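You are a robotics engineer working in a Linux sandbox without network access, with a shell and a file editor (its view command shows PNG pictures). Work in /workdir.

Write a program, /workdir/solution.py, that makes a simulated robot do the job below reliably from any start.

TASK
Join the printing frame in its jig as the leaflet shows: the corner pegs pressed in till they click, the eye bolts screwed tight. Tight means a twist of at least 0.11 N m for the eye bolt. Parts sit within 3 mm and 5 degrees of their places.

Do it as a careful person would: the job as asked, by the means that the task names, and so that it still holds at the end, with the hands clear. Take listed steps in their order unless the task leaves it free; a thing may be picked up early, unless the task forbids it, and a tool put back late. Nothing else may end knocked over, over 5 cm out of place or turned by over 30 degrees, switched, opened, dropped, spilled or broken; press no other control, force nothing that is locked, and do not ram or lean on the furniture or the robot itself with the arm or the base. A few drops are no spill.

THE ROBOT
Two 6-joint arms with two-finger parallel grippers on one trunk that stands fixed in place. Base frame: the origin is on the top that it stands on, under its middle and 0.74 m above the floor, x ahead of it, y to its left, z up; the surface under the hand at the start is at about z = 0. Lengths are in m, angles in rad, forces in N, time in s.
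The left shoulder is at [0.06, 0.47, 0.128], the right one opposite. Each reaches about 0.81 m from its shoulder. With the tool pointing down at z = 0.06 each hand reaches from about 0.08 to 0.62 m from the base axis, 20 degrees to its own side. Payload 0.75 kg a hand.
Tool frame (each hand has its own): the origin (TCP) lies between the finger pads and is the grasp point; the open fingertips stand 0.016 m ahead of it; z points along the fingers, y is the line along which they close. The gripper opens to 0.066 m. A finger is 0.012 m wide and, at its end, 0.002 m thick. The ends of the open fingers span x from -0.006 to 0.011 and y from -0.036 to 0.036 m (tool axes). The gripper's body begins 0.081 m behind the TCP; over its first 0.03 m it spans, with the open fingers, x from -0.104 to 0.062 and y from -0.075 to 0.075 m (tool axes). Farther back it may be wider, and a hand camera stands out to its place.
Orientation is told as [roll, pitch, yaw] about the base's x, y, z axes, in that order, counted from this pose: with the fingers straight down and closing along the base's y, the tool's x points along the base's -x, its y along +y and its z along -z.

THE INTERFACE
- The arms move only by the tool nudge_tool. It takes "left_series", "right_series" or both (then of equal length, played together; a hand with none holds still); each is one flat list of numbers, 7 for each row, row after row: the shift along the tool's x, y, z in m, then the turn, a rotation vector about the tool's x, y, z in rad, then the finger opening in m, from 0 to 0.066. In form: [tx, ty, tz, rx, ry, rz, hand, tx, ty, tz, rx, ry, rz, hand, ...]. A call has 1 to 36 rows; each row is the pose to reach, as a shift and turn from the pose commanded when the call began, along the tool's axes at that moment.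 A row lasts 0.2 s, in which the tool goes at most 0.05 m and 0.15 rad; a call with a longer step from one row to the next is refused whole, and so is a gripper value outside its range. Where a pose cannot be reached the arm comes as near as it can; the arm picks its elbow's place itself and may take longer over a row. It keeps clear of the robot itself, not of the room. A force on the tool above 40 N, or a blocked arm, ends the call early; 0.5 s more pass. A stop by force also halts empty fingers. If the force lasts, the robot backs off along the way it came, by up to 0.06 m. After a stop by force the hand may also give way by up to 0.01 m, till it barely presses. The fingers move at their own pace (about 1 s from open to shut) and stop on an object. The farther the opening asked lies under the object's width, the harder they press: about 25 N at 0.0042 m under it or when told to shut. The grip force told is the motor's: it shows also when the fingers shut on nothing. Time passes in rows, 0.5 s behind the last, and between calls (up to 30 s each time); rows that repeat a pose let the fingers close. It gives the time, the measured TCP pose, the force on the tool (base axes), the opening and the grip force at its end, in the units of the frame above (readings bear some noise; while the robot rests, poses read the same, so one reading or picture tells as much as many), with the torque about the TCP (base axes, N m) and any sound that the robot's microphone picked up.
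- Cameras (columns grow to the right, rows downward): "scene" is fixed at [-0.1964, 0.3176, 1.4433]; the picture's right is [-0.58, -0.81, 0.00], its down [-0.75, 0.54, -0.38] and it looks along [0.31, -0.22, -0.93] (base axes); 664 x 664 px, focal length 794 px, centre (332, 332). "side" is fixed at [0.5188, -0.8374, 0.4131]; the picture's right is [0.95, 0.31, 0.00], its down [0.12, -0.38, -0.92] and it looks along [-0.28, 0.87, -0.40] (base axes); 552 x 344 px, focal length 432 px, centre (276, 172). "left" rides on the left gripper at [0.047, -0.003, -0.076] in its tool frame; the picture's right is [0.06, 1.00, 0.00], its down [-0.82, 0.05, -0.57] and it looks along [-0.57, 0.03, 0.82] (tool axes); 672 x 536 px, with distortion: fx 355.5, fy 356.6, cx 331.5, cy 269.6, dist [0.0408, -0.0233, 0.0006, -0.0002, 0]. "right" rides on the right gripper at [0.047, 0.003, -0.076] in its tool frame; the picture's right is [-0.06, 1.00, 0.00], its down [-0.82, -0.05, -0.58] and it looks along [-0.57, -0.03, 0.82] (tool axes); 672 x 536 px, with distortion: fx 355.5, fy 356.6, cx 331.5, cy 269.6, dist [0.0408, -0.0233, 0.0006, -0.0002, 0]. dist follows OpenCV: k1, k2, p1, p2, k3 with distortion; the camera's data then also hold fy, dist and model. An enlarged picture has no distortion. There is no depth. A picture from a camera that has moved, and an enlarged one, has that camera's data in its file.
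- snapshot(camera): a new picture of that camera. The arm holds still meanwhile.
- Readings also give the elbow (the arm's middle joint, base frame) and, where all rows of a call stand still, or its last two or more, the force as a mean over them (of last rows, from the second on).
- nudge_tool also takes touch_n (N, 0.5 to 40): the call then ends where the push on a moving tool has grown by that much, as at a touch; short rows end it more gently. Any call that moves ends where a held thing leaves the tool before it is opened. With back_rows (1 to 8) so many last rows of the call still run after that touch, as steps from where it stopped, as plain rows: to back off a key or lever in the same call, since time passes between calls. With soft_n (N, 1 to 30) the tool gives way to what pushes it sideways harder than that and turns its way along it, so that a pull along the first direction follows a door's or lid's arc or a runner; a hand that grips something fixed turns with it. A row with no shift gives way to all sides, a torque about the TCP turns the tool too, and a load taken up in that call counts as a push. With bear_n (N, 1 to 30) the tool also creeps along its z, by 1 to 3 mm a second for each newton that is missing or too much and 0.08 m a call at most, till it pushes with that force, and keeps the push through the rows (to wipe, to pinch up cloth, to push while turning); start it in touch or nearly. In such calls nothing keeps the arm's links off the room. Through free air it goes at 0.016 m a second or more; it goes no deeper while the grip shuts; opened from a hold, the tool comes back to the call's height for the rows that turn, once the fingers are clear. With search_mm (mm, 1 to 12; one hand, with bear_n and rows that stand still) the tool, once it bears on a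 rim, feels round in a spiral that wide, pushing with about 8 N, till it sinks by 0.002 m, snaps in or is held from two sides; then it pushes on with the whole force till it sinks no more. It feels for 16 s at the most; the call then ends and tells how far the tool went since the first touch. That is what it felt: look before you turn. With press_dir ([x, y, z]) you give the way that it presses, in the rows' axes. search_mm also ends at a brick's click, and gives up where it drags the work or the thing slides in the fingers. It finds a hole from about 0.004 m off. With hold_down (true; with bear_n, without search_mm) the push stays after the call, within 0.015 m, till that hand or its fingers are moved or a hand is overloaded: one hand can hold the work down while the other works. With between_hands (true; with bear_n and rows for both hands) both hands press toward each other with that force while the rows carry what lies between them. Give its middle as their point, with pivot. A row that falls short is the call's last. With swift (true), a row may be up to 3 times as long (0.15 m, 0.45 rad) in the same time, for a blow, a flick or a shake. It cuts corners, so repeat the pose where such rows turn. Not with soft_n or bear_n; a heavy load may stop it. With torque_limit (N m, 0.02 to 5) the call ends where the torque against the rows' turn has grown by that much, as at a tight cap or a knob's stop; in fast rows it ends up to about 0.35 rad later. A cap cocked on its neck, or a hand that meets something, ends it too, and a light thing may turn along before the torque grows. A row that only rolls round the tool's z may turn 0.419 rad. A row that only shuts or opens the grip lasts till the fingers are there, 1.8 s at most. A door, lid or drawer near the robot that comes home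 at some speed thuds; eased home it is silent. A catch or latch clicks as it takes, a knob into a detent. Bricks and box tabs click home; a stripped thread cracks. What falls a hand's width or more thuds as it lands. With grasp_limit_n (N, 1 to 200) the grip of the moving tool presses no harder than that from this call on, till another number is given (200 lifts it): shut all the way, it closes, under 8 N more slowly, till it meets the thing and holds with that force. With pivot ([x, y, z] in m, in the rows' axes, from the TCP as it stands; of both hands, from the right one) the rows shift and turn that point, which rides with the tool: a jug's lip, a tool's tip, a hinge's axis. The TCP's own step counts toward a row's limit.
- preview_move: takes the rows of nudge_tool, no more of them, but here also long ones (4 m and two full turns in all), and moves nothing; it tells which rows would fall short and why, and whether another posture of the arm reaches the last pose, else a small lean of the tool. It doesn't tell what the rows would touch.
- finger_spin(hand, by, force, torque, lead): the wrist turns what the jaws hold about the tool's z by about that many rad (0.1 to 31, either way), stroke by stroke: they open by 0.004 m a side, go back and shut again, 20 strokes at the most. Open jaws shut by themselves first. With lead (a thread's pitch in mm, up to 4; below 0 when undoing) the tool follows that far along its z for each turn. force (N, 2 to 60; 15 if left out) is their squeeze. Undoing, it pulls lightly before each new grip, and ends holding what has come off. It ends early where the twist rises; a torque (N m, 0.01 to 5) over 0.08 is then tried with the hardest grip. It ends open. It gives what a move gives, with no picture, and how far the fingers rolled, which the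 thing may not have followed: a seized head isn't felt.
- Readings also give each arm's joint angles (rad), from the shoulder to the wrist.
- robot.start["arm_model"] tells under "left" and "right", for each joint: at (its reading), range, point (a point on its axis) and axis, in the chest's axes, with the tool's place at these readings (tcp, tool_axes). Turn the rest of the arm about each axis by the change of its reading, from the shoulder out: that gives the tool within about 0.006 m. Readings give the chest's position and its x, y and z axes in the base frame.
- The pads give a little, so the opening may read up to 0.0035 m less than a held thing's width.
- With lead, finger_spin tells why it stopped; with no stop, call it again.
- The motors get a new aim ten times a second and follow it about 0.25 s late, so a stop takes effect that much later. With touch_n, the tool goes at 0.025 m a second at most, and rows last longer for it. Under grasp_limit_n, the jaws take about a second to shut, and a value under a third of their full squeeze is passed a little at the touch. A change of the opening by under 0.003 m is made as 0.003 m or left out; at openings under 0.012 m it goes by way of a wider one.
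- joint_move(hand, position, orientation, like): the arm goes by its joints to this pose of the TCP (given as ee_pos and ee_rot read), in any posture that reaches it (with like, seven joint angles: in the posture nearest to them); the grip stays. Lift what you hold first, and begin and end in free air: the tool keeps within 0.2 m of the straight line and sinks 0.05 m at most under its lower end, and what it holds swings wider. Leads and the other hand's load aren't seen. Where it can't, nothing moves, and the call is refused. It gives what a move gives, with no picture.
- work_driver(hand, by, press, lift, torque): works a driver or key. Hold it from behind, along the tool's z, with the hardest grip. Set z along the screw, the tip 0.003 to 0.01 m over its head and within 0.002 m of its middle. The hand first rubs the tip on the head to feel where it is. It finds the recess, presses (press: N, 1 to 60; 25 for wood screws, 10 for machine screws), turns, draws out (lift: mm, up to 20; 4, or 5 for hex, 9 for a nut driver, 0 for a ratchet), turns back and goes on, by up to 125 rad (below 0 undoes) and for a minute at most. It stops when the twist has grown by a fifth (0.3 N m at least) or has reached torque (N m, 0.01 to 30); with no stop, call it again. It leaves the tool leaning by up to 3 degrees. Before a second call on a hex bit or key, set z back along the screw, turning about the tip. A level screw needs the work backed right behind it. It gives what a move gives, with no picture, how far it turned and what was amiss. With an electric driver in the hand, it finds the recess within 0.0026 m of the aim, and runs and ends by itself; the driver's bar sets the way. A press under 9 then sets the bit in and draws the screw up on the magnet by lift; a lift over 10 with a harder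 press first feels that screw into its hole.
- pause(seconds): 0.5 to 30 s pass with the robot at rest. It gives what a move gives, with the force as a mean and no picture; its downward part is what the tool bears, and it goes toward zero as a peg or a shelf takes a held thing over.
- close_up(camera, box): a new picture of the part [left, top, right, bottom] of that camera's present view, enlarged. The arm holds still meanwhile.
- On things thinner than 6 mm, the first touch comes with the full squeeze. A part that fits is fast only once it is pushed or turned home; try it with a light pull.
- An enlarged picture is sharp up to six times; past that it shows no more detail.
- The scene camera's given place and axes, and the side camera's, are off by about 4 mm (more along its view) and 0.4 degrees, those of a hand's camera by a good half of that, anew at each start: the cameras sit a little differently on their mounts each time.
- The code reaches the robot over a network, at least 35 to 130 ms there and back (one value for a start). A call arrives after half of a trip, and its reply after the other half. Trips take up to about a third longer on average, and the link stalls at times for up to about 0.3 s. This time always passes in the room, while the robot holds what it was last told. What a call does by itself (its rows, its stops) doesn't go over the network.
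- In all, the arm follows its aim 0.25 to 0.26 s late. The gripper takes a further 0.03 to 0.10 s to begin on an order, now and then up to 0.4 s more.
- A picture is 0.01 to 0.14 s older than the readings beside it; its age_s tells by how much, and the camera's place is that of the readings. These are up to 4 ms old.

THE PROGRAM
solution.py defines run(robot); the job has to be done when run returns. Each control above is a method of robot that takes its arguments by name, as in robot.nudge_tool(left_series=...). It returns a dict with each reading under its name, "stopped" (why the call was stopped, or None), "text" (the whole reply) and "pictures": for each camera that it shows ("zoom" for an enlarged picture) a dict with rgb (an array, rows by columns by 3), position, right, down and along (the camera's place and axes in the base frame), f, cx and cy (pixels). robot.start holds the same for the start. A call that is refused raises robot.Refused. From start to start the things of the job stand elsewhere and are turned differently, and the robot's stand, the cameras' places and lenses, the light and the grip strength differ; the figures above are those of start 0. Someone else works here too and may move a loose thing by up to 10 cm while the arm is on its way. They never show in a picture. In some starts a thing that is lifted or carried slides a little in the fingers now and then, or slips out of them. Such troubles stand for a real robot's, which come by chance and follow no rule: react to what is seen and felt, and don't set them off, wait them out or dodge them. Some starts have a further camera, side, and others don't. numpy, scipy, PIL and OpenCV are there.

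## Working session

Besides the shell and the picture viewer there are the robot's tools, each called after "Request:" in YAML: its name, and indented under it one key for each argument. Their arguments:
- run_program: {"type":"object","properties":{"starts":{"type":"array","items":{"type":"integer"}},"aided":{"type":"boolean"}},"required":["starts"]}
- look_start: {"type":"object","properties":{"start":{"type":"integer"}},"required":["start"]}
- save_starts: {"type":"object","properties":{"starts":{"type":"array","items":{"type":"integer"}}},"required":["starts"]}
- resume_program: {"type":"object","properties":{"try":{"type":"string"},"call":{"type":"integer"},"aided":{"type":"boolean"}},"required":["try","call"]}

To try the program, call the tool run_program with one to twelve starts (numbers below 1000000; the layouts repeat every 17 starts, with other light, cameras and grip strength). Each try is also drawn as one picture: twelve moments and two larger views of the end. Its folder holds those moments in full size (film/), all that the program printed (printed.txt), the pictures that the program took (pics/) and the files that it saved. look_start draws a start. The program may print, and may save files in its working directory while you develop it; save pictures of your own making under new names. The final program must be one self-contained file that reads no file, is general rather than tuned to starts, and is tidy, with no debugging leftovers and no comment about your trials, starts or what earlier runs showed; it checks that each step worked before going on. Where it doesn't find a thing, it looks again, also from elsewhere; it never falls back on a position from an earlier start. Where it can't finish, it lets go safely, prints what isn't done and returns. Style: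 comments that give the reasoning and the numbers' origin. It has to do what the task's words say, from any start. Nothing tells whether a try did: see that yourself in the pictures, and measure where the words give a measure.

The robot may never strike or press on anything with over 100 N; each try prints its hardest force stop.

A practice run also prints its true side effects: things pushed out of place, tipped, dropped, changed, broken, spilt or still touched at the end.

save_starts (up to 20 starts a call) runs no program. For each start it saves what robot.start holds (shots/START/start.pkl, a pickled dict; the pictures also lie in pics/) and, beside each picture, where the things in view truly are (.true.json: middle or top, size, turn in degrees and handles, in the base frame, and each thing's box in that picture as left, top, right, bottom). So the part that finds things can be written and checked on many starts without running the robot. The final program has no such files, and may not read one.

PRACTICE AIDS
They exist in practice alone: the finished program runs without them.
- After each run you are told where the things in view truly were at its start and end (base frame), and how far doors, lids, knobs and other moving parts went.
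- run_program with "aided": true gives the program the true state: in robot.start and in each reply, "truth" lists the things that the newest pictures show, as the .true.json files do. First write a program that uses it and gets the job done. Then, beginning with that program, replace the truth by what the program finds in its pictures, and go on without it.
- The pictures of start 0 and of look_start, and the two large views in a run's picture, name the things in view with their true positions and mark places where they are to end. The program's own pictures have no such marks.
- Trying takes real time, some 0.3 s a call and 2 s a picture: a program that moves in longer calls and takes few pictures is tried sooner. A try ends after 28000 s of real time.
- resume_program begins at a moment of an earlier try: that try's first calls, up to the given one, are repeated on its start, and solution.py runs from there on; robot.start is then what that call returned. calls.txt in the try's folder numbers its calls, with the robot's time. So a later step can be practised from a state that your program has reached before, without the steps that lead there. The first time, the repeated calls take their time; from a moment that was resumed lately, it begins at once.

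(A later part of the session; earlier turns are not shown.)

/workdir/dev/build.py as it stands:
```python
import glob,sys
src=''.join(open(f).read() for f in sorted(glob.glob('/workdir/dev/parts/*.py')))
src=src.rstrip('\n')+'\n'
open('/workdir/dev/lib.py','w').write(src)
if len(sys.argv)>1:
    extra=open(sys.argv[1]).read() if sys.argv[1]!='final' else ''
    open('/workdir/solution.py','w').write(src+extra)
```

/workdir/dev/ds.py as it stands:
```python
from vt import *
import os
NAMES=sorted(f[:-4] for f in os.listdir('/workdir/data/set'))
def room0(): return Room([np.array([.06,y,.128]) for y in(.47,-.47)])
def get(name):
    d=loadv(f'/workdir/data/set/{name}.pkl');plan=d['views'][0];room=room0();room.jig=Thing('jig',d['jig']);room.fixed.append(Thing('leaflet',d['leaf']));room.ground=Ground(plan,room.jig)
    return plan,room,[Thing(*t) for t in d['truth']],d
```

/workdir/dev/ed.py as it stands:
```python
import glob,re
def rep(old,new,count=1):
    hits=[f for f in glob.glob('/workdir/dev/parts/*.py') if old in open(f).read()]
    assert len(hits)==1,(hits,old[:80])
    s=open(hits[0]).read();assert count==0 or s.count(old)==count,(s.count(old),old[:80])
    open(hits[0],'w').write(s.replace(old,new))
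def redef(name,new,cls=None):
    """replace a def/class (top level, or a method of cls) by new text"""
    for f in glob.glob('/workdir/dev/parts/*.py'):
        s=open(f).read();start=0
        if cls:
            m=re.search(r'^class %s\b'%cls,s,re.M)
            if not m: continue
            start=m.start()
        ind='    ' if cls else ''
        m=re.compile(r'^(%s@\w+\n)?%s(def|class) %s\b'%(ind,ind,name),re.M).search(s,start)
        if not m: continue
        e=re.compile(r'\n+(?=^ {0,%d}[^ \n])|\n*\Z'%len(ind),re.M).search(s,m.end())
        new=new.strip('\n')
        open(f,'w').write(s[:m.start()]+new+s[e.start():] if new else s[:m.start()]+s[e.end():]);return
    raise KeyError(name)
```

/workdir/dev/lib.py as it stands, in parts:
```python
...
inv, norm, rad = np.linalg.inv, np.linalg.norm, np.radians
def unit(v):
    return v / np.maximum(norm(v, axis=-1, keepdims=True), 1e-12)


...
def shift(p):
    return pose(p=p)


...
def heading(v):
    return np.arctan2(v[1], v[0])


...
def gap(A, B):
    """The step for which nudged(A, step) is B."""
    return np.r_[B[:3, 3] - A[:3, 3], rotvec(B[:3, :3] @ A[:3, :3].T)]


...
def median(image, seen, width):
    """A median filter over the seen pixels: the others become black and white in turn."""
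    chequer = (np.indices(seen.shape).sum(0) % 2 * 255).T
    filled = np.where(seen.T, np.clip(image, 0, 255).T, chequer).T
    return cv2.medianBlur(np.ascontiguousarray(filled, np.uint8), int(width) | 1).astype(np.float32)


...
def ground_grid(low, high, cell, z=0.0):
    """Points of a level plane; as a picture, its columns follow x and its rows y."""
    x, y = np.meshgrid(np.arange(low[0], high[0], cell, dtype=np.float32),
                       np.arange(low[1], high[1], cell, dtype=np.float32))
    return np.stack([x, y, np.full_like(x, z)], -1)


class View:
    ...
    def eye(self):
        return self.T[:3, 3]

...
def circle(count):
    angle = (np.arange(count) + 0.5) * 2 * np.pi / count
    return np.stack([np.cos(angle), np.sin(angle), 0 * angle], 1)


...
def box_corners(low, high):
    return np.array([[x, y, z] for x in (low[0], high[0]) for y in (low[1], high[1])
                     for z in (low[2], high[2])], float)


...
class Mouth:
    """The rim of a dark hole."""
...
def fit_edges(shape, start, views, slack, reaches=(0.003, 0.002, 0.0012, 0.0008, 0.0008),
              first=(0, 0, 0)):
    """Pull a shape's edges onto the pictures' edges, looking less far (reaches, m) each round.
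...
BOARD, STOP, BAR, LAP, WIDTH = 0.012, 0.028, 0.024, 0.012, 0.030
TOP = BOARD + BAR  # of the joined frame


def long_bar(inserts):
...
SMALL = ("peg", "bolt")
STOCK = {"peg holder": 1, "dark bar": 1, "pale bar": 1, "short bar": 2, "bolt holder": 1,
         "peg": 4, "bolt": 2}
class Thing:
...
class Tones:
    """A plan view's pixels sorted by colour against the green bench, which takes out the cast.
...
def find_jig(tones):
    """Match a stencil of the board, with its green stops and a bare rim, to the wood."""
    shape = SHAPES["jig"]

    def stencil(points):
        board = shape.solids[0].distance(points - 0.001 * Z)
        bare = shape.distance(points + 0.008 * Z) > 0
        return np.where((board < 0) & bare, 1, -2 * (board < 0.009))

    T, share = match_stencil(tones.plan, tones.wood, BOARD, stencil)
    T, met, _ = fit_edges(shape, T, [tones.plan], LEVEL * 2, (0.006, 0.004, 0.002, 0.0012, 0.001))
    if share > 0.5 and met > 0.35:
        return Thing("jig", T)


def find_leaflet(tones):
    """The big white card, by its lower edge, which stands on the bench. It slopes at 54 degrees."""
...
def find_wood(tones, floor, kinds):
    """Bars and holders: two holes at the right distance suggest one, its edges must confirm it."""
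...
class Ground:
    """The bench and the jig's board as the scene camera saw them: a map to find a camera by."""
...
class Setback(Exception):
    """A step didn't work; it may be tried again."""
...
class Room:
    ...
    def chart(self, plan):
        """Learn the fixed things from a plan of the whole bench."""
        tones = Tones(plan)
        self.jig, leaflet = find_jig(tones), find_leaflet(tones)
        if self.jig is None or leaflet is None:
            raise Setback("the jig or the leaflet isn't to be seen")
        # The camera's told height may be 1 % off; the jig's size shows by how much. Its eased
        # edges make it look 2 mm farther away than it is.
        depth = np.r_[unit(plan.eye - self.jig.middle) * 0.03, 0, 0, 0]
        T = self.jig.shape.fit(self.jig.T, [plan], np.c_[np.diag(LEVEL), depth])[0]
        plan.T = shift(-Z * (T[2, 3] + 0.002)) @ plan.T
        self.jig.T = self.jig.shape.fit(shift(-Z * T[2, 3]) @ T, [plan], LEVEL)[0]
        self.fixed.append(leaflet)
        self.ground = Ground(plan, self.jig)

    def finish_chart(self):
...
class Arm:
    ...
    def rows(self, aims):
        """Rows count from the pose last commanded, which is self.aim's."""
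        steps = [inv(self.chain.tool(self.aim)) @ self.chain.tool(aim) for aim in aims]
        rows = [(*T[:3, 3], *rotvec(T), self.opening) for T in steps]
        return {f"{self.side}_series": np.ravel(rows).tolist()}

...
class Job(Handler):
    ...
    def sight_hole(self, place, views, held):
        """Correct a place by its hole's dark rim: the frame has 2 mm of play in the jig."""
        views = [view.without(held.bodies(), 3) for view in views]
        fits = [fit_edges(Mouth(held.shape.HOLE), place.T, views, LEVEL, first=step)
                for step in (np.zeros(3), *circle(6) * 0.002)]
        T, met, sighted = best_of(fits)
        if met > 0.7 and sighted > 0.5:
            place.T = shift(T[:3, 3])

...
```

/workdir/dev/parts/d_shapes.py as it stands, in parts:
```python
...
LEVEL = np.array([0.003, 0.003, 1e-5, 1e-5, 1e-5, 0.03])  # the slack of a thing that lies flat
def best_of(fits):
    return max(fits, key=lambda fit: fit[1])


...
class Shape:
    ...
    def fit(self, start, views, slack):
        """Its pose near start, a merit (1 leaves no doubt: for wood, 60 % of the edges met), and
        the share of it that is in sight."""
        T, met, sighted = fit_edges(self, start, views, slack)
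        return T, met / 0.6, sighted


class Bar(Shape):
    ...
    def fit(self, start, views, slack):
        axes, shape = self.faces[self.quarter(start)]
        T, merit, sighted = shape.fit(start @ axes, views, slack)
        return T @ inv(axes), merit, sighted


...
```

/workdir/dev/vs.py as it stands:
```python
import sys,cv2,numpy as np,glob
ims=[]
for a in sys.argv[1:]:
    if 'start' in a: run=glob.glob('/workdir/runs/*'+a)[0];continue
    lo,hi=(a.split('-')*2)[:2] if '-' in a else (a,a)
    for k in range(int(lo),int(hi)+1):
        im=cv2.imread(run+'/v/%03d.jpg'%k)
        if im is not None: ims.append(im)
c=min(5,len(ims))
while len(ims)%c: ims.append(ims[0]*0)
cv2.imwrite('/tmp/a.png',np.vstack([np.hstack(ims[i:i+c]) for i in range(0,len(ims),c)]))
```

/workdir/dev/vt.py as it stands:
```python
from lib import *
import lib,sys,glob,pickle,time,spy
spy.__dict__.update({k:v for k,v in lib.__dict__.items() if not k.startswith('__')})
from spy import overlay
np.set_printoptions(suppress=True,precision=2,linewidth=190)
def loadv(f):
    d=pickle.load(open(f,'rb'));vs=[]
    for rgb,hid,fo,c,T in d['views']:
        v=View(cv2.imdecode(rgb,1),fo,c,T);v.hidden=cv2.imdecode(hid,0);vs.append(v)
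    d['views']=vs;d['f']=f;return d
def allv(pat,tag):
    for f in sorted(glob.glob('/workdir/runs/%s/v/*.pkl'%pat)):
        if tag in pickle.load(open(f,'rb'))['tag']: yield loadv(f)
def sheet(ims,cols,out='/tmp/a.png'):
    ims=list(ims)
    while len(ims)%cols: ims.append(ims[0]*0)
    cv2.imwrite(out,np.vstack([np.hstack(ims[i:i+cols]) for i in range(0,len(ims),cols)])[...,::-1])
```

View /tmp/a.png

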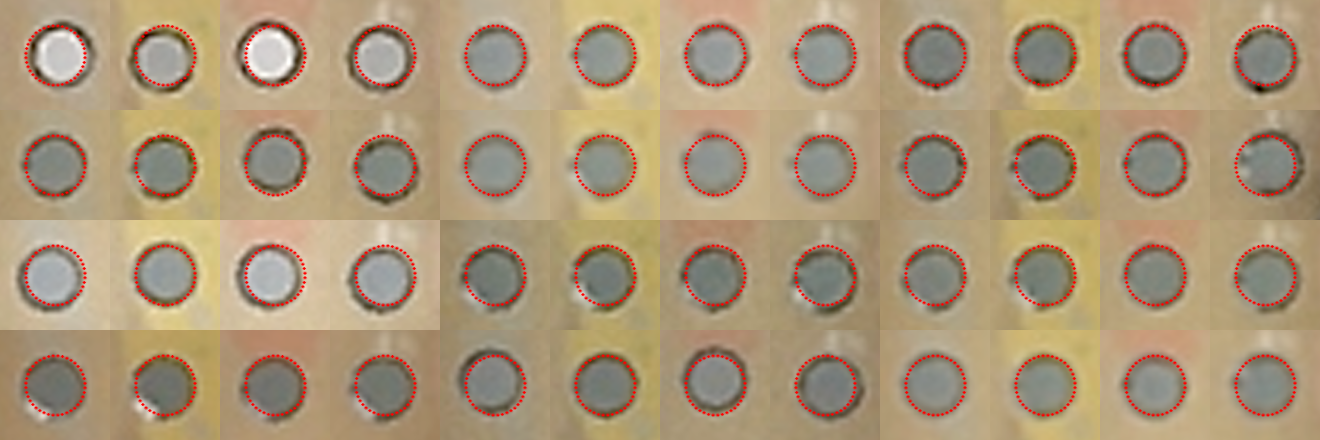

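```bash
cd /workdir/dev; cat > t_jig2.py <<'EOF'
from ds import *
from multiprocessing import Pool
cv2.setNumThreads(1)
def one(n):
    plan,room,truth,d=get(n);k,c=d['map'];sh=room.jig.shape;out=[]
    depth=np.r_[unit(plan.eye-room.jig.middle)*.03,0,0,0];B=np.c_[np.diag(LEVEL),depth]
    T0=shift((.002,.001,0))@room.jig.T
    F=[sh.fit(sh.fit(shift(s)@T0,[plan],B)[0],[plan],B) for s in ground_grid((-.004,-.004),(.005,.005),.002).reshape(-1,3)]
    a=best_of(F)
    second=max([f[1] for f in F if norm(gap(f[0],a[0])[:3]*(1,1,.2))>.0015],default=0)
    for T,met,_ in(a,):
        e=plan.eye;r=e[2]/(e[2]-T[2,3]-.002);p=e+(T[:3,3]-e)*e[2]/(e[2]-T[2,3])
        j=(p[:2]@(1,1j)-c)/k;o=np.array([j.real-.035,j.imag]);o=(o-np.round(o/.05)*.05)*1e3
        out+=[(abs(k)/r-1)*100,*o,(heading(T[:3,0])+np.pi/2-np.angle(k))*1e3,met,second]
    return out
N=[n for n in NAMES if (n.endswith('_01') or n[0]=='K') and n!='K12']
R=np.array(Pool(2).map(one,N))
for n,r in zip(N,R):
    if n[:3]=='040':print(n,r)
print(R.mean(0),R.std(0),abs(R).max(0),sep='\n')
EOF
time ./py t_jig2.py; sed -n '/^class Block/,/^class Rod/p' parts/d_shapes.py
```

```text
040_100_01 [ 0.29  0.54 -0.17 -0.48  1.32  1.01]
040_102_01 [-0.05  0.73  1.06 -3.29  1.26  1.11]
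040_104_01 [-0.24  0.11 -0.07 -0.25  1.46  1.06]
040_105_01 [-0.2   0.46  0.62 -1.26  1.37  1.29]
040_106_01 [-0.01 -0.3   0.16 -0.85  1.24  1.15]
040_107_01 [ 0.21 -0.25 -0.16 -0.91  1.26  1.08]
040_110_01 [ 0.27  0.22 -0.43 -0.77  1.34  1.12]
040_111_01 [-0.3   0.25  0.44 -0.16  1.39  1.33]
040_112_01 [ 0.01 -0.46  0.32 -0.61  1.28  1.27]
040_113_01 [ 0.04  0.   -0.18 -0.1   1.31  1.01]
040_115_01 [-0.78  1.08  1.63 -0.49  1.38  1.38]
040_116_01 [-0.22  0.29  0.54 -0.36  1.33  1.31]
[ 0.04  0.03  0.01 -0.6   1.34  1.15]
[0.23 0.37 0.42 0.65 0.06 0.1 ]
[0.78 1.08 1.63 3.29 1.46 1.38]
class Block:
    """Only the edges of its top are used: those at its foot drown in contact shadow."""

    def __init__(self, a, b, sides=(X, -X, Y, -Y)):
        self.middle, self.half = np.add(a, b) / 2, np.abs(np.subtract(b, a)) / 2
        self.corners = box_corners(a, b)
        rows = []
        for side in sides:
            centre, along = self.middle + (side + Z) * self.half, np.cross(Z, side) * self.half
            rows.append(line_edge(centre - along, centre + along, side, 0.004))
        self.rows = np.vstack(rows)

    def distance(self, points):
        d = np.abs(points - self.middle) - self.half
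        return norm(np.maximum(d, 0), axis=-1) + np.minimum(d.max(-1), 0)

    def top_at(self, x):
        return (self.middle[2] + self.half[2]) * (abs(x - self.middle[0]) < self.half[0])

    def edges(self, eye):
        return self.rows


class Rod:
real	0m34.241s
user	1m0.168s
sys	0m0.276s
```

```bash
cd /workdir/dev; cat > t_jig2.py <<'EOF'
from ds import *
from multiprocessing import Pool
cv2.setNumThreads(1)
m=Mouth(.0035);m.rows[:,9]=0;m.rows=np.vstack([m.rows+np.r_[p,np.zeros(7)] for p in box_corners((-.05,-.04,BOARD+.001),(.05,.04,0))[::2]])
def one(n):
    plan,room,truth,d=get(n);k,c=d['map'];sh=room.jig.shape;out=[]
    depth=np.r_[unit(plan.eye-room.jig.middle)*.03,0,0,0];B=np.c_[np.diag(LEVEL),depth]
    T0=shift((.002,.001,0))@shift(depth[:3]*.3)@room.jig.T
    a=best_of(fit_edges(m,shift(s)@T0,[plan],B) for s in (np.zeros(3),*circle(6)*.003))
    b=fit_edges(sh,a[0],[plan],B,(.0012,.001,.001,.001))
    for T,met,_ in(a,b):
        e=plan.eye;r=e[2]/(e[2]-T[2,3]-.002);p=e+(T[:3,3]-e)*e[2]/(e[2]-T[2,3])
        j=(p[:2]@(1,1j)-c)/k;o=np.array([j.real-.035,j.imag]);o=(o-np.round(o/.05)*.05)*1e3
        out+=[(abs(k)/r-1)*100,*o,(heading(T[:3,0])+np.pi/2-np.angle(k))*1e3,met]
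    return out
N=[n for n in NAMES if (n.endswith('_01') or n[0]=='K') and n!='K12']
R=np.array(Pool(2).map(one,N))
for n,r in zip(N,R):
    if n[:3]=='040':print(n,r)
print(R.mean(0),R.std(0),abs(R).max(0),sep='\n')
EOF
time ./py t_jig2.py
```

```text
040_100_01 [-0.06 -0.3  -0.61 -0.33  0.93  0.25  0.53 -0.37 -0.49  0.78]
040_102_01 [-0.44  0.27  0.81 -0.64  0.79 -0.03  0.72  1.01 -3.11  0.77]
040_104_01 [-0.61 -0.38 -0.46  0.46  0.82 -0.45  0.15 -0.94 -0.48  0.79]
040_105_01 [-0.08 -0.02  1.03 -1.61  0.86 -0.2   0.46  0.5  -1.47  0.78]
040_106_01 [-0.61 -0.11  0.29  1.4   0.87 -0.12 -0.21  0.34 -0.64  0.79]
040_107_01 [-0.7   0.26 -0.11 -0.47  0.8  -0.04  0.09  0.05 -0.16  0.79]
040_110_01 [-0.07  0.51  0.31  0.14  0.91  0.09  0.18  0.17  0.12  0.84]
040_111_01 [-0.    0.07  0.62  0.94  0.82 -0.2   0.15  0.27 -0.15  0.77]
040_112_01 [-0.6  -0.03  0.3   1.16  0.76 -0.5   0.17  0.9  -1.11  0.74]
040_113_01 [-0.23  0.43  0.24  1.32  0.82 -0.03  0.01 -0.02  0.3   0.78]
040_115_01 [-0.49 -0.55  0.41 -4.53  0.88  0.16 -0.16  0.26 -0.2   0.83]
040_116_01 [-0.48 -0.2   0.22  1.97  0.81 -0.19  0.26  0.48 -0.26  0.77]
[-0.22  0.05  0.14 -0.04  0.84 -0.02  0.08  0.   -0.52  0.8 ]
[0.26 0.35 0.42 1.39 0.06 0.2  0.28 0.38 0.65 0.04]
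[0.72 0.73 1.03 4.53 0.94 0.5  0.78 1.01 3.11 0.87]
real	0m2.618s
user	0m3.916s
sys	0m0.307s
```

```bash
cd /workdir/dev; cat > t_jig2.py <<'EOF'
from ds import *
from multiprocessing import Pool
cv2.setNumThreads(1)
def rims(holes,dark):
    m=Mouth(1);n=circle(40);m.rows=np.vstack([np.c_[h[:3]+n*h[3],np.cross(Z,n),n,np.full(40,dark)] for h in holes]);return m
m=rims(np.c_[box_corners((-.05,-.04,BOARD+.001),(.05,.04,0))[::2],[.0035]*4],0)
def one(n):
    out=[]
    for err in(-.01,.01):
        plan,room,truth,d=get(n);k,c=d['map'];sh=room.jig.shape;e=plan.eye.copy()
        plan.T=shift(Z*err)@plan.T;tones=Tones(plan);jig=find_jig(tones);g=Ground(plan,jig);zs=[]
        for t in find_wood(tones,g.height,[k for k in STOCK if k not in SMALL]):
            B=np.c_[np.diag(LEVEL),np.r_[unit(plan.eye-t.middle)*.03,0,0,0]]
            zs.append(fit_edges(rims(t.shape.holes,1),t.T,[plan],B)[0][2,3]-t.T[2,3])
        plan.T=shift(-Z*np.median(zs))@plan.T
        a=best_of(fit_edges(m,shift(s)@jig.T,[plan],LEVEL) for s in (np.zeros(3),*circle(6)*.003))
        T,met,_=fit_edges(sh,a[0],[plan],LEVEL,(.0015,.001,.001))
        r=e[2]/plan.eye[2];p=e+(T[:3,3]-e)*r
        j=(p[:2]@(1,1j)-c)/k;o=np.array([j.real-.035,j.imag]);o=(o-np.round(o/.05)*.05)*1e3
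        out+=[(abs(k)/r-1)*100,*o,(heading(T[:3,0])+np.pi/2-np.angle(k))*1e3,met]
    return out
N=[n for n in NAMES if (n.endswith('_01') or n in('K05','K06','K07','K08','K09','K14'))]
R=np.array(Pool(2).map(one,N))
for n,r in zip(N,R):
    if n[:3]=='040':print(n,r)
print(R.mean(0),R.std(0),abs(R).max(0),sep='\n')
EOF
time ./py t_jig2.py
```

```text
multiprocessing.pool.RemoteTraceback: 
"""
Traceback (most recent call last):
  File "/workdir/dev/t_jig2.py", line 12, in one
    for t in find_wood(tones,g.height,[k for k in STOCK if k not in SMALL]):
             ~~~~~~~~~^^^^^^^^^^^^^^^^^^^^^^^^^^^^^^^^^^^^^^^^^^^^^^^^^^^^^
  File "/workdir/dev/lib.py", line 1074, in find_wood
    z = floor((a + b) / 2)
  File "/workdir/dev/lib.py", line 1151, in height
    return BOARD * (self.board_distance(points) < 0)
                    ~~~~~~~~~~~~~~~~~~~^^^^^^^^
  File "/workdir/dev/lib.py", line 1147, in board_distance
    local = carry(inv(self.jig.T), points)[..., :2]
                      ^^^^^^^^^^
AttributeError: 'NoneType' object has no attribute 'T'
"""

The above exception was the direct cause of the following exception:

Traceback (most recent call last):
  File "/workdir/dev/t_jig2.py", line 23, in <module>
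    R=np.array(Pool(2).map(one,N))
               ~~~~~~~~~~~^^^^^^^
AttributeError: 'NoneType' object has no attribute 'T'

real	1m36.593s
user	3m2.353s
sys	0m3.014s
```

```bash
cd /workdir/dev; cat > e_tmp.py <<'EOF'
from ed import *
redef('Mouth','''
class Rims:
    """The rims of dark holes, or of screws' heads, given as rows of (x, y, z, radius)."""
    middle = np.zeros(3)

    def __init__(self, circles, dark=True):
        n = circle(40)
        self.rows = np.vstack([np.c_[(x, y, z) + n * radius, np.cross(Z, n), n, [dark] * len(n)]
                               for x, y, z, radius in circles])

    def edges(self, eye):
        return self.rows

    def fit(self, start, views, slack, reach=0.002):
        """The best fit from start, and from round about it."""
        return best_of(fit_edges(self, start, views, slack, first=step)
                       for step in (np.zeros(3), *circle(6) * reach))
''')
rep('''        fits = [fit_edges(Mouth(held.shape.HOLE), place.T, views, LEVEL, first=step)
                for step in (np.zeros(3), *circle(6) * 0.002)]
        T, met, sighted = best_of(fits)
''','''        T, met, sighted = Rims([(0, 0, 0, held.shape.HOLE)]).fit(place.T, views, LEVEL)
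''')
rep('''TOP = BOARD + BAR  # of the joined frame
''','''TOP = BOARD + BAR  # of the joined frame
SCREWS = Rims([(x, y, BOARD + 0.001, 0.0035) for x in (-0.05, 0.05) for y in (-0.04, 0.04)], False)
''')
rep('''    T, met, _ = fit_edges(shape, T, [tones.plan], LEVEL * 2, (0.006, 0.004, 0.002, 0.0012, 0.001))
    if share > 0.5 and met > 0.35:
        return Thing("jig", T)
''','''    if share > 0.5:
        return Thing("jig", fit_edges(shape, T, [tones.plan], LEVEL * 2, (0.006, 0.004, 0.003))[0])
''')
rep('''        # The camera's told height may be 1 % off; the jig's size shows by how much. Its eased
        # edges make it look 2 mm farther away than it is.
        depth = np.r_[unit(plan.eye - self.jig.middle) * 0.03, 0, 0, 0]
        T = self.jig.shape.fit(self.jig.T, [plan], np.c_[np.diag(LEVEL), depth])[0]
        plan.T = shift(-Z * (T[2, 3] + 0.002)) @ plan.T
        self.jig.T = self.jig.shape.fit(shift(-Z * T[2, 3]) @ T, [plan], LEVEL)[0]
        self.fixed.append(leaflet)
        self.ground = Ground(plan, self.jig)
''','''        self.ground, rises = Ground(plan, self.jig), []
        # The camera's told height may be over 1 % off; the spacing of holes shows by how much.
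        wood = find_wood(tones, self.ground.height, [kind for kind in STOCK if kind not in SMALL])
        for rims, T in [(SCREWS, self.jig.T)] + [(Rims(t.shape.holes), t.T) for t in wood]:
            depth = np.r_[unit(plan.eye - T[:3, 3]) * 0.03, 0, 0, 0]
            rises.append(gap(T, rims.fit(T, [plan], np.c_[np.diag(LEVEL), depth])[0])[2])
        plan.T = shift(-Z * np.median(rises)) @ plan.T
        # The jig's edges have shadows 3 mm beside them, so its four screws have to lead the way.
        T = SCREWS.fit(self.jig.T, [plan], LEVEL, 0.003)[0]
        self.jig.T = fit_edges(self.jig.shape, T, [plan], LEVEL, (0.0015, 0.001, 0.001))[0]
        self.fixed.append(leaflet)
''')
EOF
./py e_tmp.py; ./py build.py; cat > t_jig2.py <<'EOF'
from ds import *
from multiprocessing import Pool
cv2.setNumThreads(1)
def one(n):
    out=[]
    for err in(-.015,.015):
        plan,room,truth,d=get(n);k,c=d['map'];e=plan.eye.copy()
        plan.T=shift(Z*err)@plan.T;room=room0();F=lib.find_wood;cnt=[]
        def fw(*a): r=F(*a);cnt.append(len(r));return r
        lib.find_wood=fw;room.chart(plan);lib.find_wood=F;T=room.jig.T
        r=e[2]/plan.eye[2];p=e+(T[:3,3]-e)*r
        j=(p[:2]@(1,1j)-c)/k;o=np.array([j.real-.035,j.imag]);o=(o-np.round(o/.05)*.05)*1e3
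        out+=[(abs(k)/r-1)*100,*o,(heading(T[:3,0])+np.pi/2-np.angle(k))*1e3,cnt[0]]
    return out
N=[n for n in NAMES if (n.endswith('_01') or n in('K05','K06','K07','K08','K09','K14'))]
R=np.array(Pool(2).map(one,N))
for n,r in zip(N,R):
    if n[:3]=='040' or max(abs(r[[0,5]]))>.3:print(n,r)
print(R.mean(0),R.std(0),abs(R).max(0),sep='\n')
EOF
time ./py t_jig2.py
```

```text
033_10_01 [ 0.3   0.09 -0.08  0.1   6.    0.61  0.2  -0.54  0.21  6.  ]
033_13_01 [ 0.2  -0.21 -0.55  1.44  5.    0.32 -0.3  -0.73  0.8   6.  ]
033_4_01 [ 0.24  0.15  0.06 -1.05  6.    0.34  0.18  0.11 -1.02  5.  ]
038_24_01 [ 0.38 -6.17 -1.62 -6.6   6.    0.42 -0.54 -0.21  0.12  6.  ]
038_25_01 [ 0.43 -5.64 -0.18 -0.74  6.    0.39 -0.24 -0.18 -1.33  5.  ]
038_33_01 [ 0.34 -0.55 -0.64  1.38  6.    0.39 -0.59 -0.63  1.15  6.  ]
038_4_01 [ 0.23  0.13  0.06 -0.9   6.    0.32  0.16  0.09 -1.07  5.  ]
040_100_01 [0.1  0.21 0.25 0.18 6.   0.13 0.24 0.25 0.3  6.  ]
040_102_01 [ 0.    0.77  1.16 -3.22  3.    0.45  0.36  0.64 -4.06  6.  ]
040_104_01 [ 0.06  0.01 -0.15  0.12  4.    0.36 -0.52 -0.42 -0.26  6.  ]
040_105_01 [ 0.11  0.4   0.54 -1.68  5.    0.15  0.36  0.54 -1.79  5.  ]
040_106_01 [ 0.15 -0.3   0.24 -0.82  6.    0.18 -0.31  0.18 -0.79  5.  ]
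040_107_01 [ 0.02  0.05  0.05 -1.52  6.    0.13  0.09  0.04 -0.15  5.  ]
040_110_01 [0.07 0.17 0.1  0.41 6.   0.11 0.16 0.13 0.37 6.  ]
040_111_01 [ 0.1  -0.06  0.12  0.04  6.    0.14 -0.12  0.06 -0.02  6.  ]
040_112_01 [ 0.05 -0.44  0.41 -0.12  6.    0.05 -0.44  0.39  0.04  6.  ]
040_113_01 [ 0.1   0.02  0.02  0.49  6.    0.15  0.01 -0.02  0.31  6.  ]
040_115_01 [ 0.14 -0.12  0.35 -0.14  6.    0.15 -0.11  0.33 -0.25  6.  ]
040_116_01 [ 0.29 -5.74  4.31  0.98  6.    0.33 -0.29  0.12 -0.85  5.  ]
K08 [ 0.29 -7.04  2.24 -7.78  6.    0.32 -0.15 -0.18 -1.51  6.  ]
K14 [ 0.35  0.03  0.42 -0.26  5.    0.39  0.04  0.45 -0.91  5.  ]
[ 0.16 -0.9   0.23 -0.52  5.71  0.23  0.03  0.03 -1.54  5.62]
[0.12 2.24 0.93 2.46 0.67 0.14 0.63 0.46 6.51 0.49]
[ 0.43  7.04  4.31  8.92  6.    0.61  3.25  1.89 38.57  6.  ]
real	2m0.688s
user	3m30.353s
sys	0m3.626s
```

```bash
cd /workdir/dev; cat > e_tmp.py <<'EOF'
from ed import *
redef('fit','''
    def fit(self, start, views, slack, reach=0.002):
        """The best fit from start, and from up to reach round about it."""
        steps = ground_grid((-reach, -reach), (reach + 0.001, reach + 0.001), 0.002).reshape(-1, 3)
        return best_of(fit_edges(self, start, views, slack, first=step)
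                       for step in sorted(steps, key=norm))
''','Rims')
rep('''    if share > 0.5:
        return Thing("jig", fit_edges(shape, T, [tones.plan], LEVEL * 2, (0.006, 0.004, 0.003))[0])
''','''    if share > 0.5:  # its edges have shadows 3 mm beside them, so its four screws lead the way
        return Thing("jig", SCREWS.fit(T, [tones.plan], LEVEL * 2, 0.008)[0])
''')
rep('''        # The camera's told height may be over 1 % off; the spacing of holes shows by how much.
''','''        # The camera's told height may be over 1 % off; the spacing of holes shows by how much.
        # By that measure things look 2 mm farther away than they are.
''')
rep('''        plan.T = shift(-Z * np.median(rises)) @ plan.T
        # The jig's edges have shadows 3 mm beside them, so its four screws have to lead the way.
        T = SCREWS.fit(self.jig.T, [plan], LEVEL, 0.003)[0]
''','''        plan.T = shift(-Z * (np.median(rises) + 0.002)) @ plan.T
        T = SCREWS.fit(self.jig.T, [plan], LEVEL * 2, 0.008)[0]
''')
EOF
./py e_tmp.py; ./py build.py; sed -i "s/if n\[:3\]=='040' or max(abs(r\[\[0,5\]\]))>.3/if max(abs(r[[0,5]]))>.25 or max(abs(r[[1,2,6,7]]))>.7/" t_jig2.py; time ./py t_jig2.py
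```

```text
033_10_01 [ 0.13  0.05  0.01  0.31  6.    0.44  0.12 -0.41 -0.41  6.  ]
033_1_01 [-0.07 -0.7  -0.02 -0.29  6.   -0.06 -0.32 -0.11  2.11  5.  ]
033_4_01 [ 0.16  0.11  0.37 -0.69  6.    0.65  0.56  0.18 -0.44  5.  ]
038_24_01 [ 0.18 -0.18 -0.49  0.37  6.    0.25 -0.31 -0.34  0.21  6.  ]
038_26_01 [-0.03  0.75  0.13 -0.12  6.   -0.01  0.75  0.16 -0.11  6.  ]
038_4_01 [ 0.07  0.04  0.36 -0.35  6.    0.64  0.54  0.19 -0.38  5.  ]
040_102_01 [-0.17  0.87  1.25 -3.12  3.    0.27  0.62  0.84 -2.74  6.  ]
[-0.    0.11  0.12 -0.35  5.71  0.08  0.11  0.08 -0.2   5.62]
[0.12 0.31 0.36 0.75 0.67 0.2  0.28 0.32 0.84 0.49]
[0.25 0.87 1.25 3.12 6.   0.65 0.75 0.84 2.74 6.  ]
real	2m13.719s
user	3m54.071s
sys	0m3.263s
```

```bash
cd /workdir/dev; cat > e_tmp.py <<'EOF'
from ed import *
redef('chart','''
    def chart(self, plan):
        """Learn the fixed things from a plan of the whole bench.

        The camera's told height may be over 1 % off; the spacing of holes and screws shows by how
        much. By that measure things look 2 mm farther away than they are.
        """
        tones, wooden = Tones(plan), [kind for kind in STOCK if kind not in SMALL]
        self.jig = find_jig(tones)
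        if self.jig is None or find_leaflet(tones) is None:
            raise Setback("the jig or the leaflet isn't to be seen")
        self.ground = Ground(plan, self.jig)
        for _ in range(2):
            wood, rises = find_wood(tones, self.ground.height, wooden), []
            for rims, T in [(SCREWS, self.jig.T)] + [(Rims(t.shape.holes), t.T) for t in wood]:
                depth = np.r_[unit(plan.eye - T[:3, 3]) * 0.03, 0, 0, 0]
                rises.append(gap(T, rims.fit(T, [plan], np.c_[np.diag(LEVEL), depth])[0])[2])
            plan.T = shift(-Z * (np.median(rises) + 0.002)) @ plan.T
            self.jig.T = SCREWS.fit(self.jig.T, [plan], LEVEL * 2, 0.008)[0]
        self.jig.T = fit_edges(self.jig.shape, self.jig.T, [plan], LEVEL, (0.0015, 0.001, 0.001))[0]
        self.fixed.append(find_leaflet(tones))
''','Room')
EOF
./py e_tmp.py; ./py build.py; time ./py t_jig2.py
```

```text
038_25_01 [ 0.26 -0.1  -0.17 -1.02  6.    0.26 -0.09 -0.17 -1.09  5.  ]
038_26_01 [-0.02  0.75  0.15 -0.09  6.   -0.02  0.75  0.15 -0.09  6.  ]
038_30_01 [ 0.08  0.3   0.1  -0.39  6.    0.08 -0.72  0.1   0.49  5.  ]
040_102_01 [ 0.27  0.5   0.86 -4.42  3.    0.27  0.59  0.78 -3.38  6.  ]
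[ 0.03  0.08  0.09 -0.36  5.71  0.04  0.04  0.08 -0.21  5.62]
[0.13 0.25 0.34 0.99 0.67 0.13 0.27 0.29 1.02 0.49]
[0.27 0.75 0.86 4.42 6.   0.27 0.75 0.78 3.38 6.  ]
real	3m58.196s
user	6m57.098s
sys	0m4.821s
```

```bash
cd /workdir/runs; for k in 104 105 106 107 110 111 113 115; do echo == $k; grep -n SETBACK 040_start$k/log.txt | cut -c1-120; done
```

```text
== 104
28:#49 SETBACK a bolt isn't where it was @ dismiss < visit < take < clear < lay_bar < work < run < run < <module>
108:#121 SETBACK a pale bar isn't where it was @ dismiss < take < fetch < lay_bar < work < run < run < <module> < _run_
378:#355 SETBACK a short bar won't go into the jig @ seat_bar < lay_bar < work < run < run < <module> < _run_code < _run
543:#502 SETBACK the right arm finds no clear way @ route < travel < bring < set_small < work < run < run < <module> < _
== 105
127:#139 SETBACK a short bar isn't where it was @ dismiss < take < fetch < lay_bar < work < run < run < <module> < _run_
297:#291 SETBACK the right short bar has come to lie beside its place @ lay_bar < work < run < run < <module> < _run_cod
920:#849 SETBACK a bolt has slipped from the fingers @ call < step < take < fetch < set_small < work < run < run < <modu
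== 106
475:#434 SETBACK a peg had to be drawn into the open @ drag < take < fetch < set_small < work < run < run < <module> < _
525:#481 SETBACK a peg had to be drawn into the open @ drag < take < fetch < set_small < work < run < run < <module> < _
== 107
215:#212 SETBACK a short bar has slipped from the fingers @ call < step < take < fetch < lay_bar < work < run < run < <m
543:#496 SETBACK a peg has slipped from the fingers @ call < send < follow < travel < bring < set_small < work < run < r
591:#540 SETBACK a peg had to be drawn into the open @ drag < take < fetch < set_small < work < run < run < <module> < _
== 110
344:#322 SETBACK a peg isn't where it was @ dismiss < take < fetch < set_small < work < run < run < <module> < _ru
696:#625 SETBACK there is no room to stand a bolt up @ stand_up < set_small < work < run < run < <module> < _run_code < 
== 111
166:#170 SETBACK a short bar isn't where it was @ dismiss < take < fetch < lay_bar < work < run < run < <module> < _run_
== 113
269:#255 SETBACK a short bar won't go into the jig @ seat_bar < lay_bar < work < run < run < <module> < _run_code < _run
421:#389 SETBACK a short bar won't go into the jig @ seat_bar < lay_bar < work < run < run < <module> < _run_code < _run
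789:#708 SETBACK a peg has tipped in the fingers @ bring < set_small < work < run < run < <module> < _run_code < _run_mo
== 115
671:#603 SETBACK a bolt has slipped from the fingers @ call < send < follow < travel < stand_up < set_small < work < run
725:#652 SETBACK a bolt has slipped from the fingers @ call < send < follow < travel < lay_down < fetch < set_small < wo
```

```bash
cd /workdir/runs; sed -n 178,225p 040_start113/log.txt | grep -v innov | cut -c1-120; echo; sed -n 684,700p 040_start110/log.txt | cut -c1-130; grep -B8 "SETBACK there is no room" 040_start102/log.txt | cut -c1-130
```

```text
      #179 step r z34.0 [-0.1 -0.1  0.3 -2.1 -0.4 -1.8] F [0.  0.1 1.1] M-1 w44.2 
      #180 step r z28.0 [ 0.5  0.2  0.1 -1.5 -1.4  0.8] F [0.6 0.6 1.1] M1 w44.2 
      #181 step r z22.7 [ 0.3 -0.3  0.2 -4.4 -0.3 -4.3] F [ 0.1 -0.8  1.1] M0 w44.2 *
      #182 step r z17.4 [-0.7  0.2  0.5  0.3  0.1  7.4] F [0.1 0.1 1.4] M0 w44.2 *
      #183 step r z12.0 [ 0.4  0.1  0.6 -2.7  3.   0.3] F [ 0.  -0.6  0.7] M-4 w44.2 *
    lower left 0.6
      #184 step r z9.0 [-0.1 -0.3 -0.1 -3.  -1.4 -3.5] F [0.2 0.1 1.1] M-2 w44.2 
      #185 step r z9.0 [-0.5 -0.6 -0.4 -4.1  0.3 -0.5] F [ 0.  -0.5 -1.3] M0 w44.2 
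      #186 step r z9.0 [ 0.1  0.1  0.4  1.6 -3.1  3.4] F [ 0.6  1.2 -1.6] M1 w44.2 
    #187 grip 0.0 -> 29.1 31.5 moved [ 1.1 -0.4  0.3  0.1 -0.9 -6.9]
      #188 step r z21.6 [ 0.6  0.4 -0.5  1.7 -0.1  5.5] F [ 0.7  0.2 -2.2] M2 w29.1 *
      #189 step r z54.0 [ 0.4  0.3 -0.1  4.1 -2.1 -2.4] F [ 0.6  0.7 -2.8] M-2 w29.1 
 took right 0.03 tilts 0.00 0.00 to [340.7  -3.9  12. ]
    #189 travel right [341.2  -3.9  66.6] tilt 0.00
      #191 step r z66.6 [ 0.6 -0.6 -0.4  1.4 -0.4  1.5] F [-2.  -4.  -1.2] M-2 w29.1 
  in hand [ -1.4  -0.4   0.8  22.1 -15.3   2.4] merit 1.10 0.53 n 11 v 16
 #193 SEAT_BAR 
      #194 step r z46.4 [-0.2 -0.4 -1.4 -2.3  0.8  3.3] F [1.  0.2 0.5] M-3 w29.1 
      #195 step r z41.4 [ 0.2  0.  -0.4 -2.2  0.7  4.7] F [ 1.  -0.1  0.5] M6 w29.1 
      #196 step r z38.3 [ 0.1 -1.  -1.  -3.5 -1.3  2.8] F [ 1.2  2.1 -0.1] M-1 w29.1 *
      #197 step r z35.5 [ 0.3  0.9  1.4  6.5 -2.1  3.5] F [ 0.1 -1.2  0.6] M0 w29.1 *
      #198 step r z32.7 [ 0.8  0.4  0.8  2.3 -2.9  2.1] F [0.8 0.8 4. ] M1 w29.1 *
      #199 step r z29.9 [ 0.8  0.4  3.6  2.3 -2.9  2.1] F [-0.8 -0.7  9.6] M-1 w29.1 *
    lower left 12.0
  in hand [ 0.2 -0.1 -0.6  7.5  4.1  0.3] merit 1.18 0.54 n 12 v 17
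      #202 step r z36.8 [ 0.4  0.1  1.1 -0.4 -1.6  2.1] F [-0.8 -0.8 -2. ] M0 w29.1 *
      #203 step r z35.1 [ 0.2  0.   0.3 -0.2  0.3  3.7] F [0.5 0.2 1.2] M2 w29.1 *
      #204 step r z32.2 [ 0.2  0.1  1.2  0.5 -0.8  1.3] F [-0.8 -0.9  2.3] M-6 w29.1 *
      #205 step r z29.4 [ 0.2  0.2  4.   0.5 -0.8  1.3] F [-1.1 -1.5 12.1] M4 w29.1 *
    lower left 12.5
  in hand [ 0.  -0.1 -0.   9.  -1.1  0.4] merit 1.12 0.53 n 12 v 18
      #208 step r z37.3 [ 0.5 -0.2  1.  -2.2 -0.5  0.6] F [-1.5 -2.2 -1.4] M0 w29.1 *
      #209 step r z35.4 [ 0.2 -0.6 -1.6 -0.5 -3.9  1.5] F [ 1.7  3.6 -0.7] M2 w29.1 *
      #210 step r z32.5 [ 0.3  0.2  1.1  3.1 -0.2  5.6] F [-2.2 -5.6  0.7] M7 w29.1 *
      #211 step r z29.6 [ 0.4  0.2  3.9  3.8 -2.3  4.4] F [-0.8 -1.8 10.6] M12 w29.1 *
    lower left 12.6
  in hand [ 0.  -0.   0.1  2.7 -0.9 -1.2] merit 1.18 0.54 n 12 v 19
      #214 step r z37.5 [-0.9 -0.5 -3.8 -6.7  3.5  3.8] F [ 0.7  2.2 -1.9] M4 w29.1 *
      #215 step r z31.1 [ 0.4 -0.4 -1.2 -0.1 -0.1 -1.2] F [ 0.6  1.6 -0.5] M4 w29.1 *
      #216 step r z28.6 [ 0.3 -0.4  1.4  0.1  1.9 -1.1] F [-1.6 -2.1  2.7] M6 w29.1 *
      #217 step r z26.0 [ 0.9  0.6  2.9  5.  -0.6  0.5] F [0.2 0.4 2.9] M0 w29.1 *
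      #218 step r z23.4 [ 1.1  0.6  5.2  4.7 -3.6  0.3] F [ 0.3 -0.4 12.5] M5 w29.1 *
    lower left 7.7

      #616 step l z2.7 [-0.5  0.  -0.9  5.3  0.3  7.5] F [ 1.8 -1.6 -0.8] M3 w42.2 
      #617 step l z2.7 [-0.3 -0.4 -0.3  1.7  1.5 -5.5] F [ 2.5 -1.9 -0.4] M0 w42.2 
      #618 step l z2.7 [ 0.3  0.5  0.4  1.9 -0.6  2.5] F [ 2.3 -1.9 -0.8] M4 w42.2 
      #619 step l z2.7 [ 0.9 -1.   0.3 -5.3 -5.4  0.5] F [ 0.  -0.9 -0.8] M0 w42.2 
      #620 step l z2.7 [-0.1  0.1  0.  -0.9  0.4  0.5] F [-0.3  0.9  0.6] M1 w42.2 
    #621 grip 0.0 -> 28.2 32.9 moved [-0.1 -0.  -0.  -0.   0.   0. ]
      #622 step l z14.8 [ 0.3  0.4  0.6  3.4  0.9 -2.3] F [ 0.7 -1.  -2.1] M2 w28.2 *
      #623 step l z47.7 [ 0.3  0.   0.2 -0.9 -3.6 -2.6] F [-0.5  0.2 -0.9] M0 w29.6 
 took left 0.028 tilts 0.02 1.76 to [417.7  49.   28. ]
    innov left [ 0.2 -0.1 -0.1  0.5  0.2  0.4]
  in hand [  -0.6   -0.2    8.6 -162.7  518.4 -349.7] merit 0.68 0.98 n 35 v 49
 #625 STAND_UP 
#625 SETBACK there is no room to stand a bolt up @ stand_up < set_small < work < run < run < <module> < _run_code < _run_
CHECKPOINT ck_8.6205.pkl [626]
 #626 PUT_ASIDE 
    TEXT#627 stopped (left hand): the held thing left the tool; the commanded pose is now the measured one
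      #627 step l z48.2 [ 0.3 -0.4  1.8 -4.3 -2.4  0.2] F [ 0.2  0.2 -0.3] M3 w0.0 *
      #1485 step l z3.4 [ 0.1 -0.2 -0.7 -2.1 -1.5 -1.5] F [ 0.3 -0.1 -1.2] M1 w35.2 
    #1486 grip 0.0 -> 28.2 32.7 moved [-1.  -0.1 -0.4  0.7  2.7  0.6]
      #1487 step l z14.3 [-0.9  0.   0.2  0.4  2.1 -1.2] F [-0.7 -0.2 -2.9] M-6 w28.2 *
      #1488 step l z48.4 [-0.6 -0.  -0.3  0.5  1.  -2.3] F [ 0.7 -0.9 -2.5] M-1 w28.2 
 took left 0.028 tilts 0.39 2.14 to [353.5  40.8  27.1]
    innov left [-0.1  0.2 -0.4  1.7 -0.4  0.2]
  in hand [ -0.5  -0.3   0.3  51.1  45.5 -35.3] merit 0.98 0.91 n 35 v 119
 #1490 STAND_UP 
#1490 SETBACK there is no room to stand a bolt up @ stand_up < set_small < work < run < run < <module> < _run_code < _run_
```

```bash
cd /workdir/dev; grep -n "examine\|lower left\|LAY_BAR\|thing.*bar" ../runs/040_start113/log.txt | head -62 | cut -c1-200 | sed 's/np.float64//g;s/array//g' | awk '/lower left/{printf "%s ",$NF;next}{print}'; ./py vs.py 040_start113 16-20 26-27 29-31
```

```text
22: #43 LAY_BAR dark long bar
27:  examine dark bar [ 0.   0.  -0.  -0.  -0.   0.1] merit 1.65/1.65 nv 3  n 4 v 1
-0.3 6.4 1.3 78:  examine dark bar [ 0.4 -0.  -0.  -0.   0.  -2. ] merit 1.62/1.62 nv 2  n 2 v 5
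79: #94 LAY_BAR pale long bar
84:  examine pale bar [ 0.   0.1 -0.  -0.  -0.   0.2] merit 1.63/1.63 nv 3  n 4 v 6
0.0 0.3 119:  examine pale bar [ 1.4  0.7 -0.   0.  -0.  -0.3] merit 1.56/1.56 nv 2  n 2 v 9
120: #128 LAY_BAR left short bar
125:  examine short bar [ 0.1  0.  -0.   0.  -0.   0.1] merit 1.67/1.67 nv 2  n 4 v 10
0.1 8.0 0.8 171:  examine short bar [-0.9 -0.4 -0.  -0.  -0.   1.5] merit 1.54/1.54 nv 2  n 2 v 14
172: #172 LAY_BAR right short bar
177:  examine short bar [ 0.1 -0.  -0.   0.   0.   0.2] merit 1.63/1.63 nv 3  n 4 v 15
0.6 12.0 12.5 12.6 7.7 7.9 7.9 7.9 7.9 7.9 7.7 7.8 0.0 308:    thing dark bar [416.8 101.1  24. ] 1.62 True (([411., 100.,  24.]), ([-5.8, -1.1,  0. ]), 90.0, 0)
309:    thing pale bar [267.2 102.4  24. ] 1.56 True (([260., 101.,  24.]), ([-7.2, -1.4,  0. ]), -89.0, 0)
310:    thing short bar [340.6 206.3  24. ] 1.54 True (([334., 205.,  24.]), ([-6.6, -1.3,  0. ]), 90.0, 0)
311:    thing short bar [390.  -85.8  12.8] 1.52 False (([387., -88.,  12.]), ([-3. , -2.2, -0.8]), -90.0, 0)
312: #297 LAY_BAR right short bar
318:  examine short bar [  2.5  -1.9  -0.8 -73.2  -0.9  -3.1] merit 1.63/0.90 nv 2 askew n 238 v 29
322:  examine short bar [-0.   0.3 -0.2 21.8  2.4  0. ] merit 1.58/0.84 nv 3 askew n 476 v 30
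-0.7 7.9 8.1 7.8 8.0 8.1 8.1 7.7 8.1 7.9 8.0 8.0 0.9 460:    thing dark bar [416.8 101.1  24. ] 1.62 True (([411., 101.,  24.]), ([-5.8, -0.1,  0. ]), 90.0, 0)
461:    thing pale bar [267.2 102.4  24. ] 1.56 True (([260., 101.,  24.]), ([-7.2, -1.4,  0. ]), -90.0, 0)
462:    thing short bar [340.6 206.3  24. ] 1.54 True (([334., 206.,  24.]), ([-6.6, -0.3,  0. ]), 90.0, 0)
463:    thing short bar [387.4 -86.5  12. ] 1.67 False (([382., -88.,  12.]), ([-5.4, -1.5, -0. ]), 90.0, 0)
464: #431 LAY_BAR right short bar
469:  examine short bar [-0.1  0.  -0.   0.  -0.  -0.2] merit 1.64/1.64 nv 3  n 4 v 44
0.4 7.4 1.9 517:  examine short bar [-0.2 -0.7 -0.  -0.  -0.  -1.1] merit 1.50/1.50 nv 1  n 2 v 48
```

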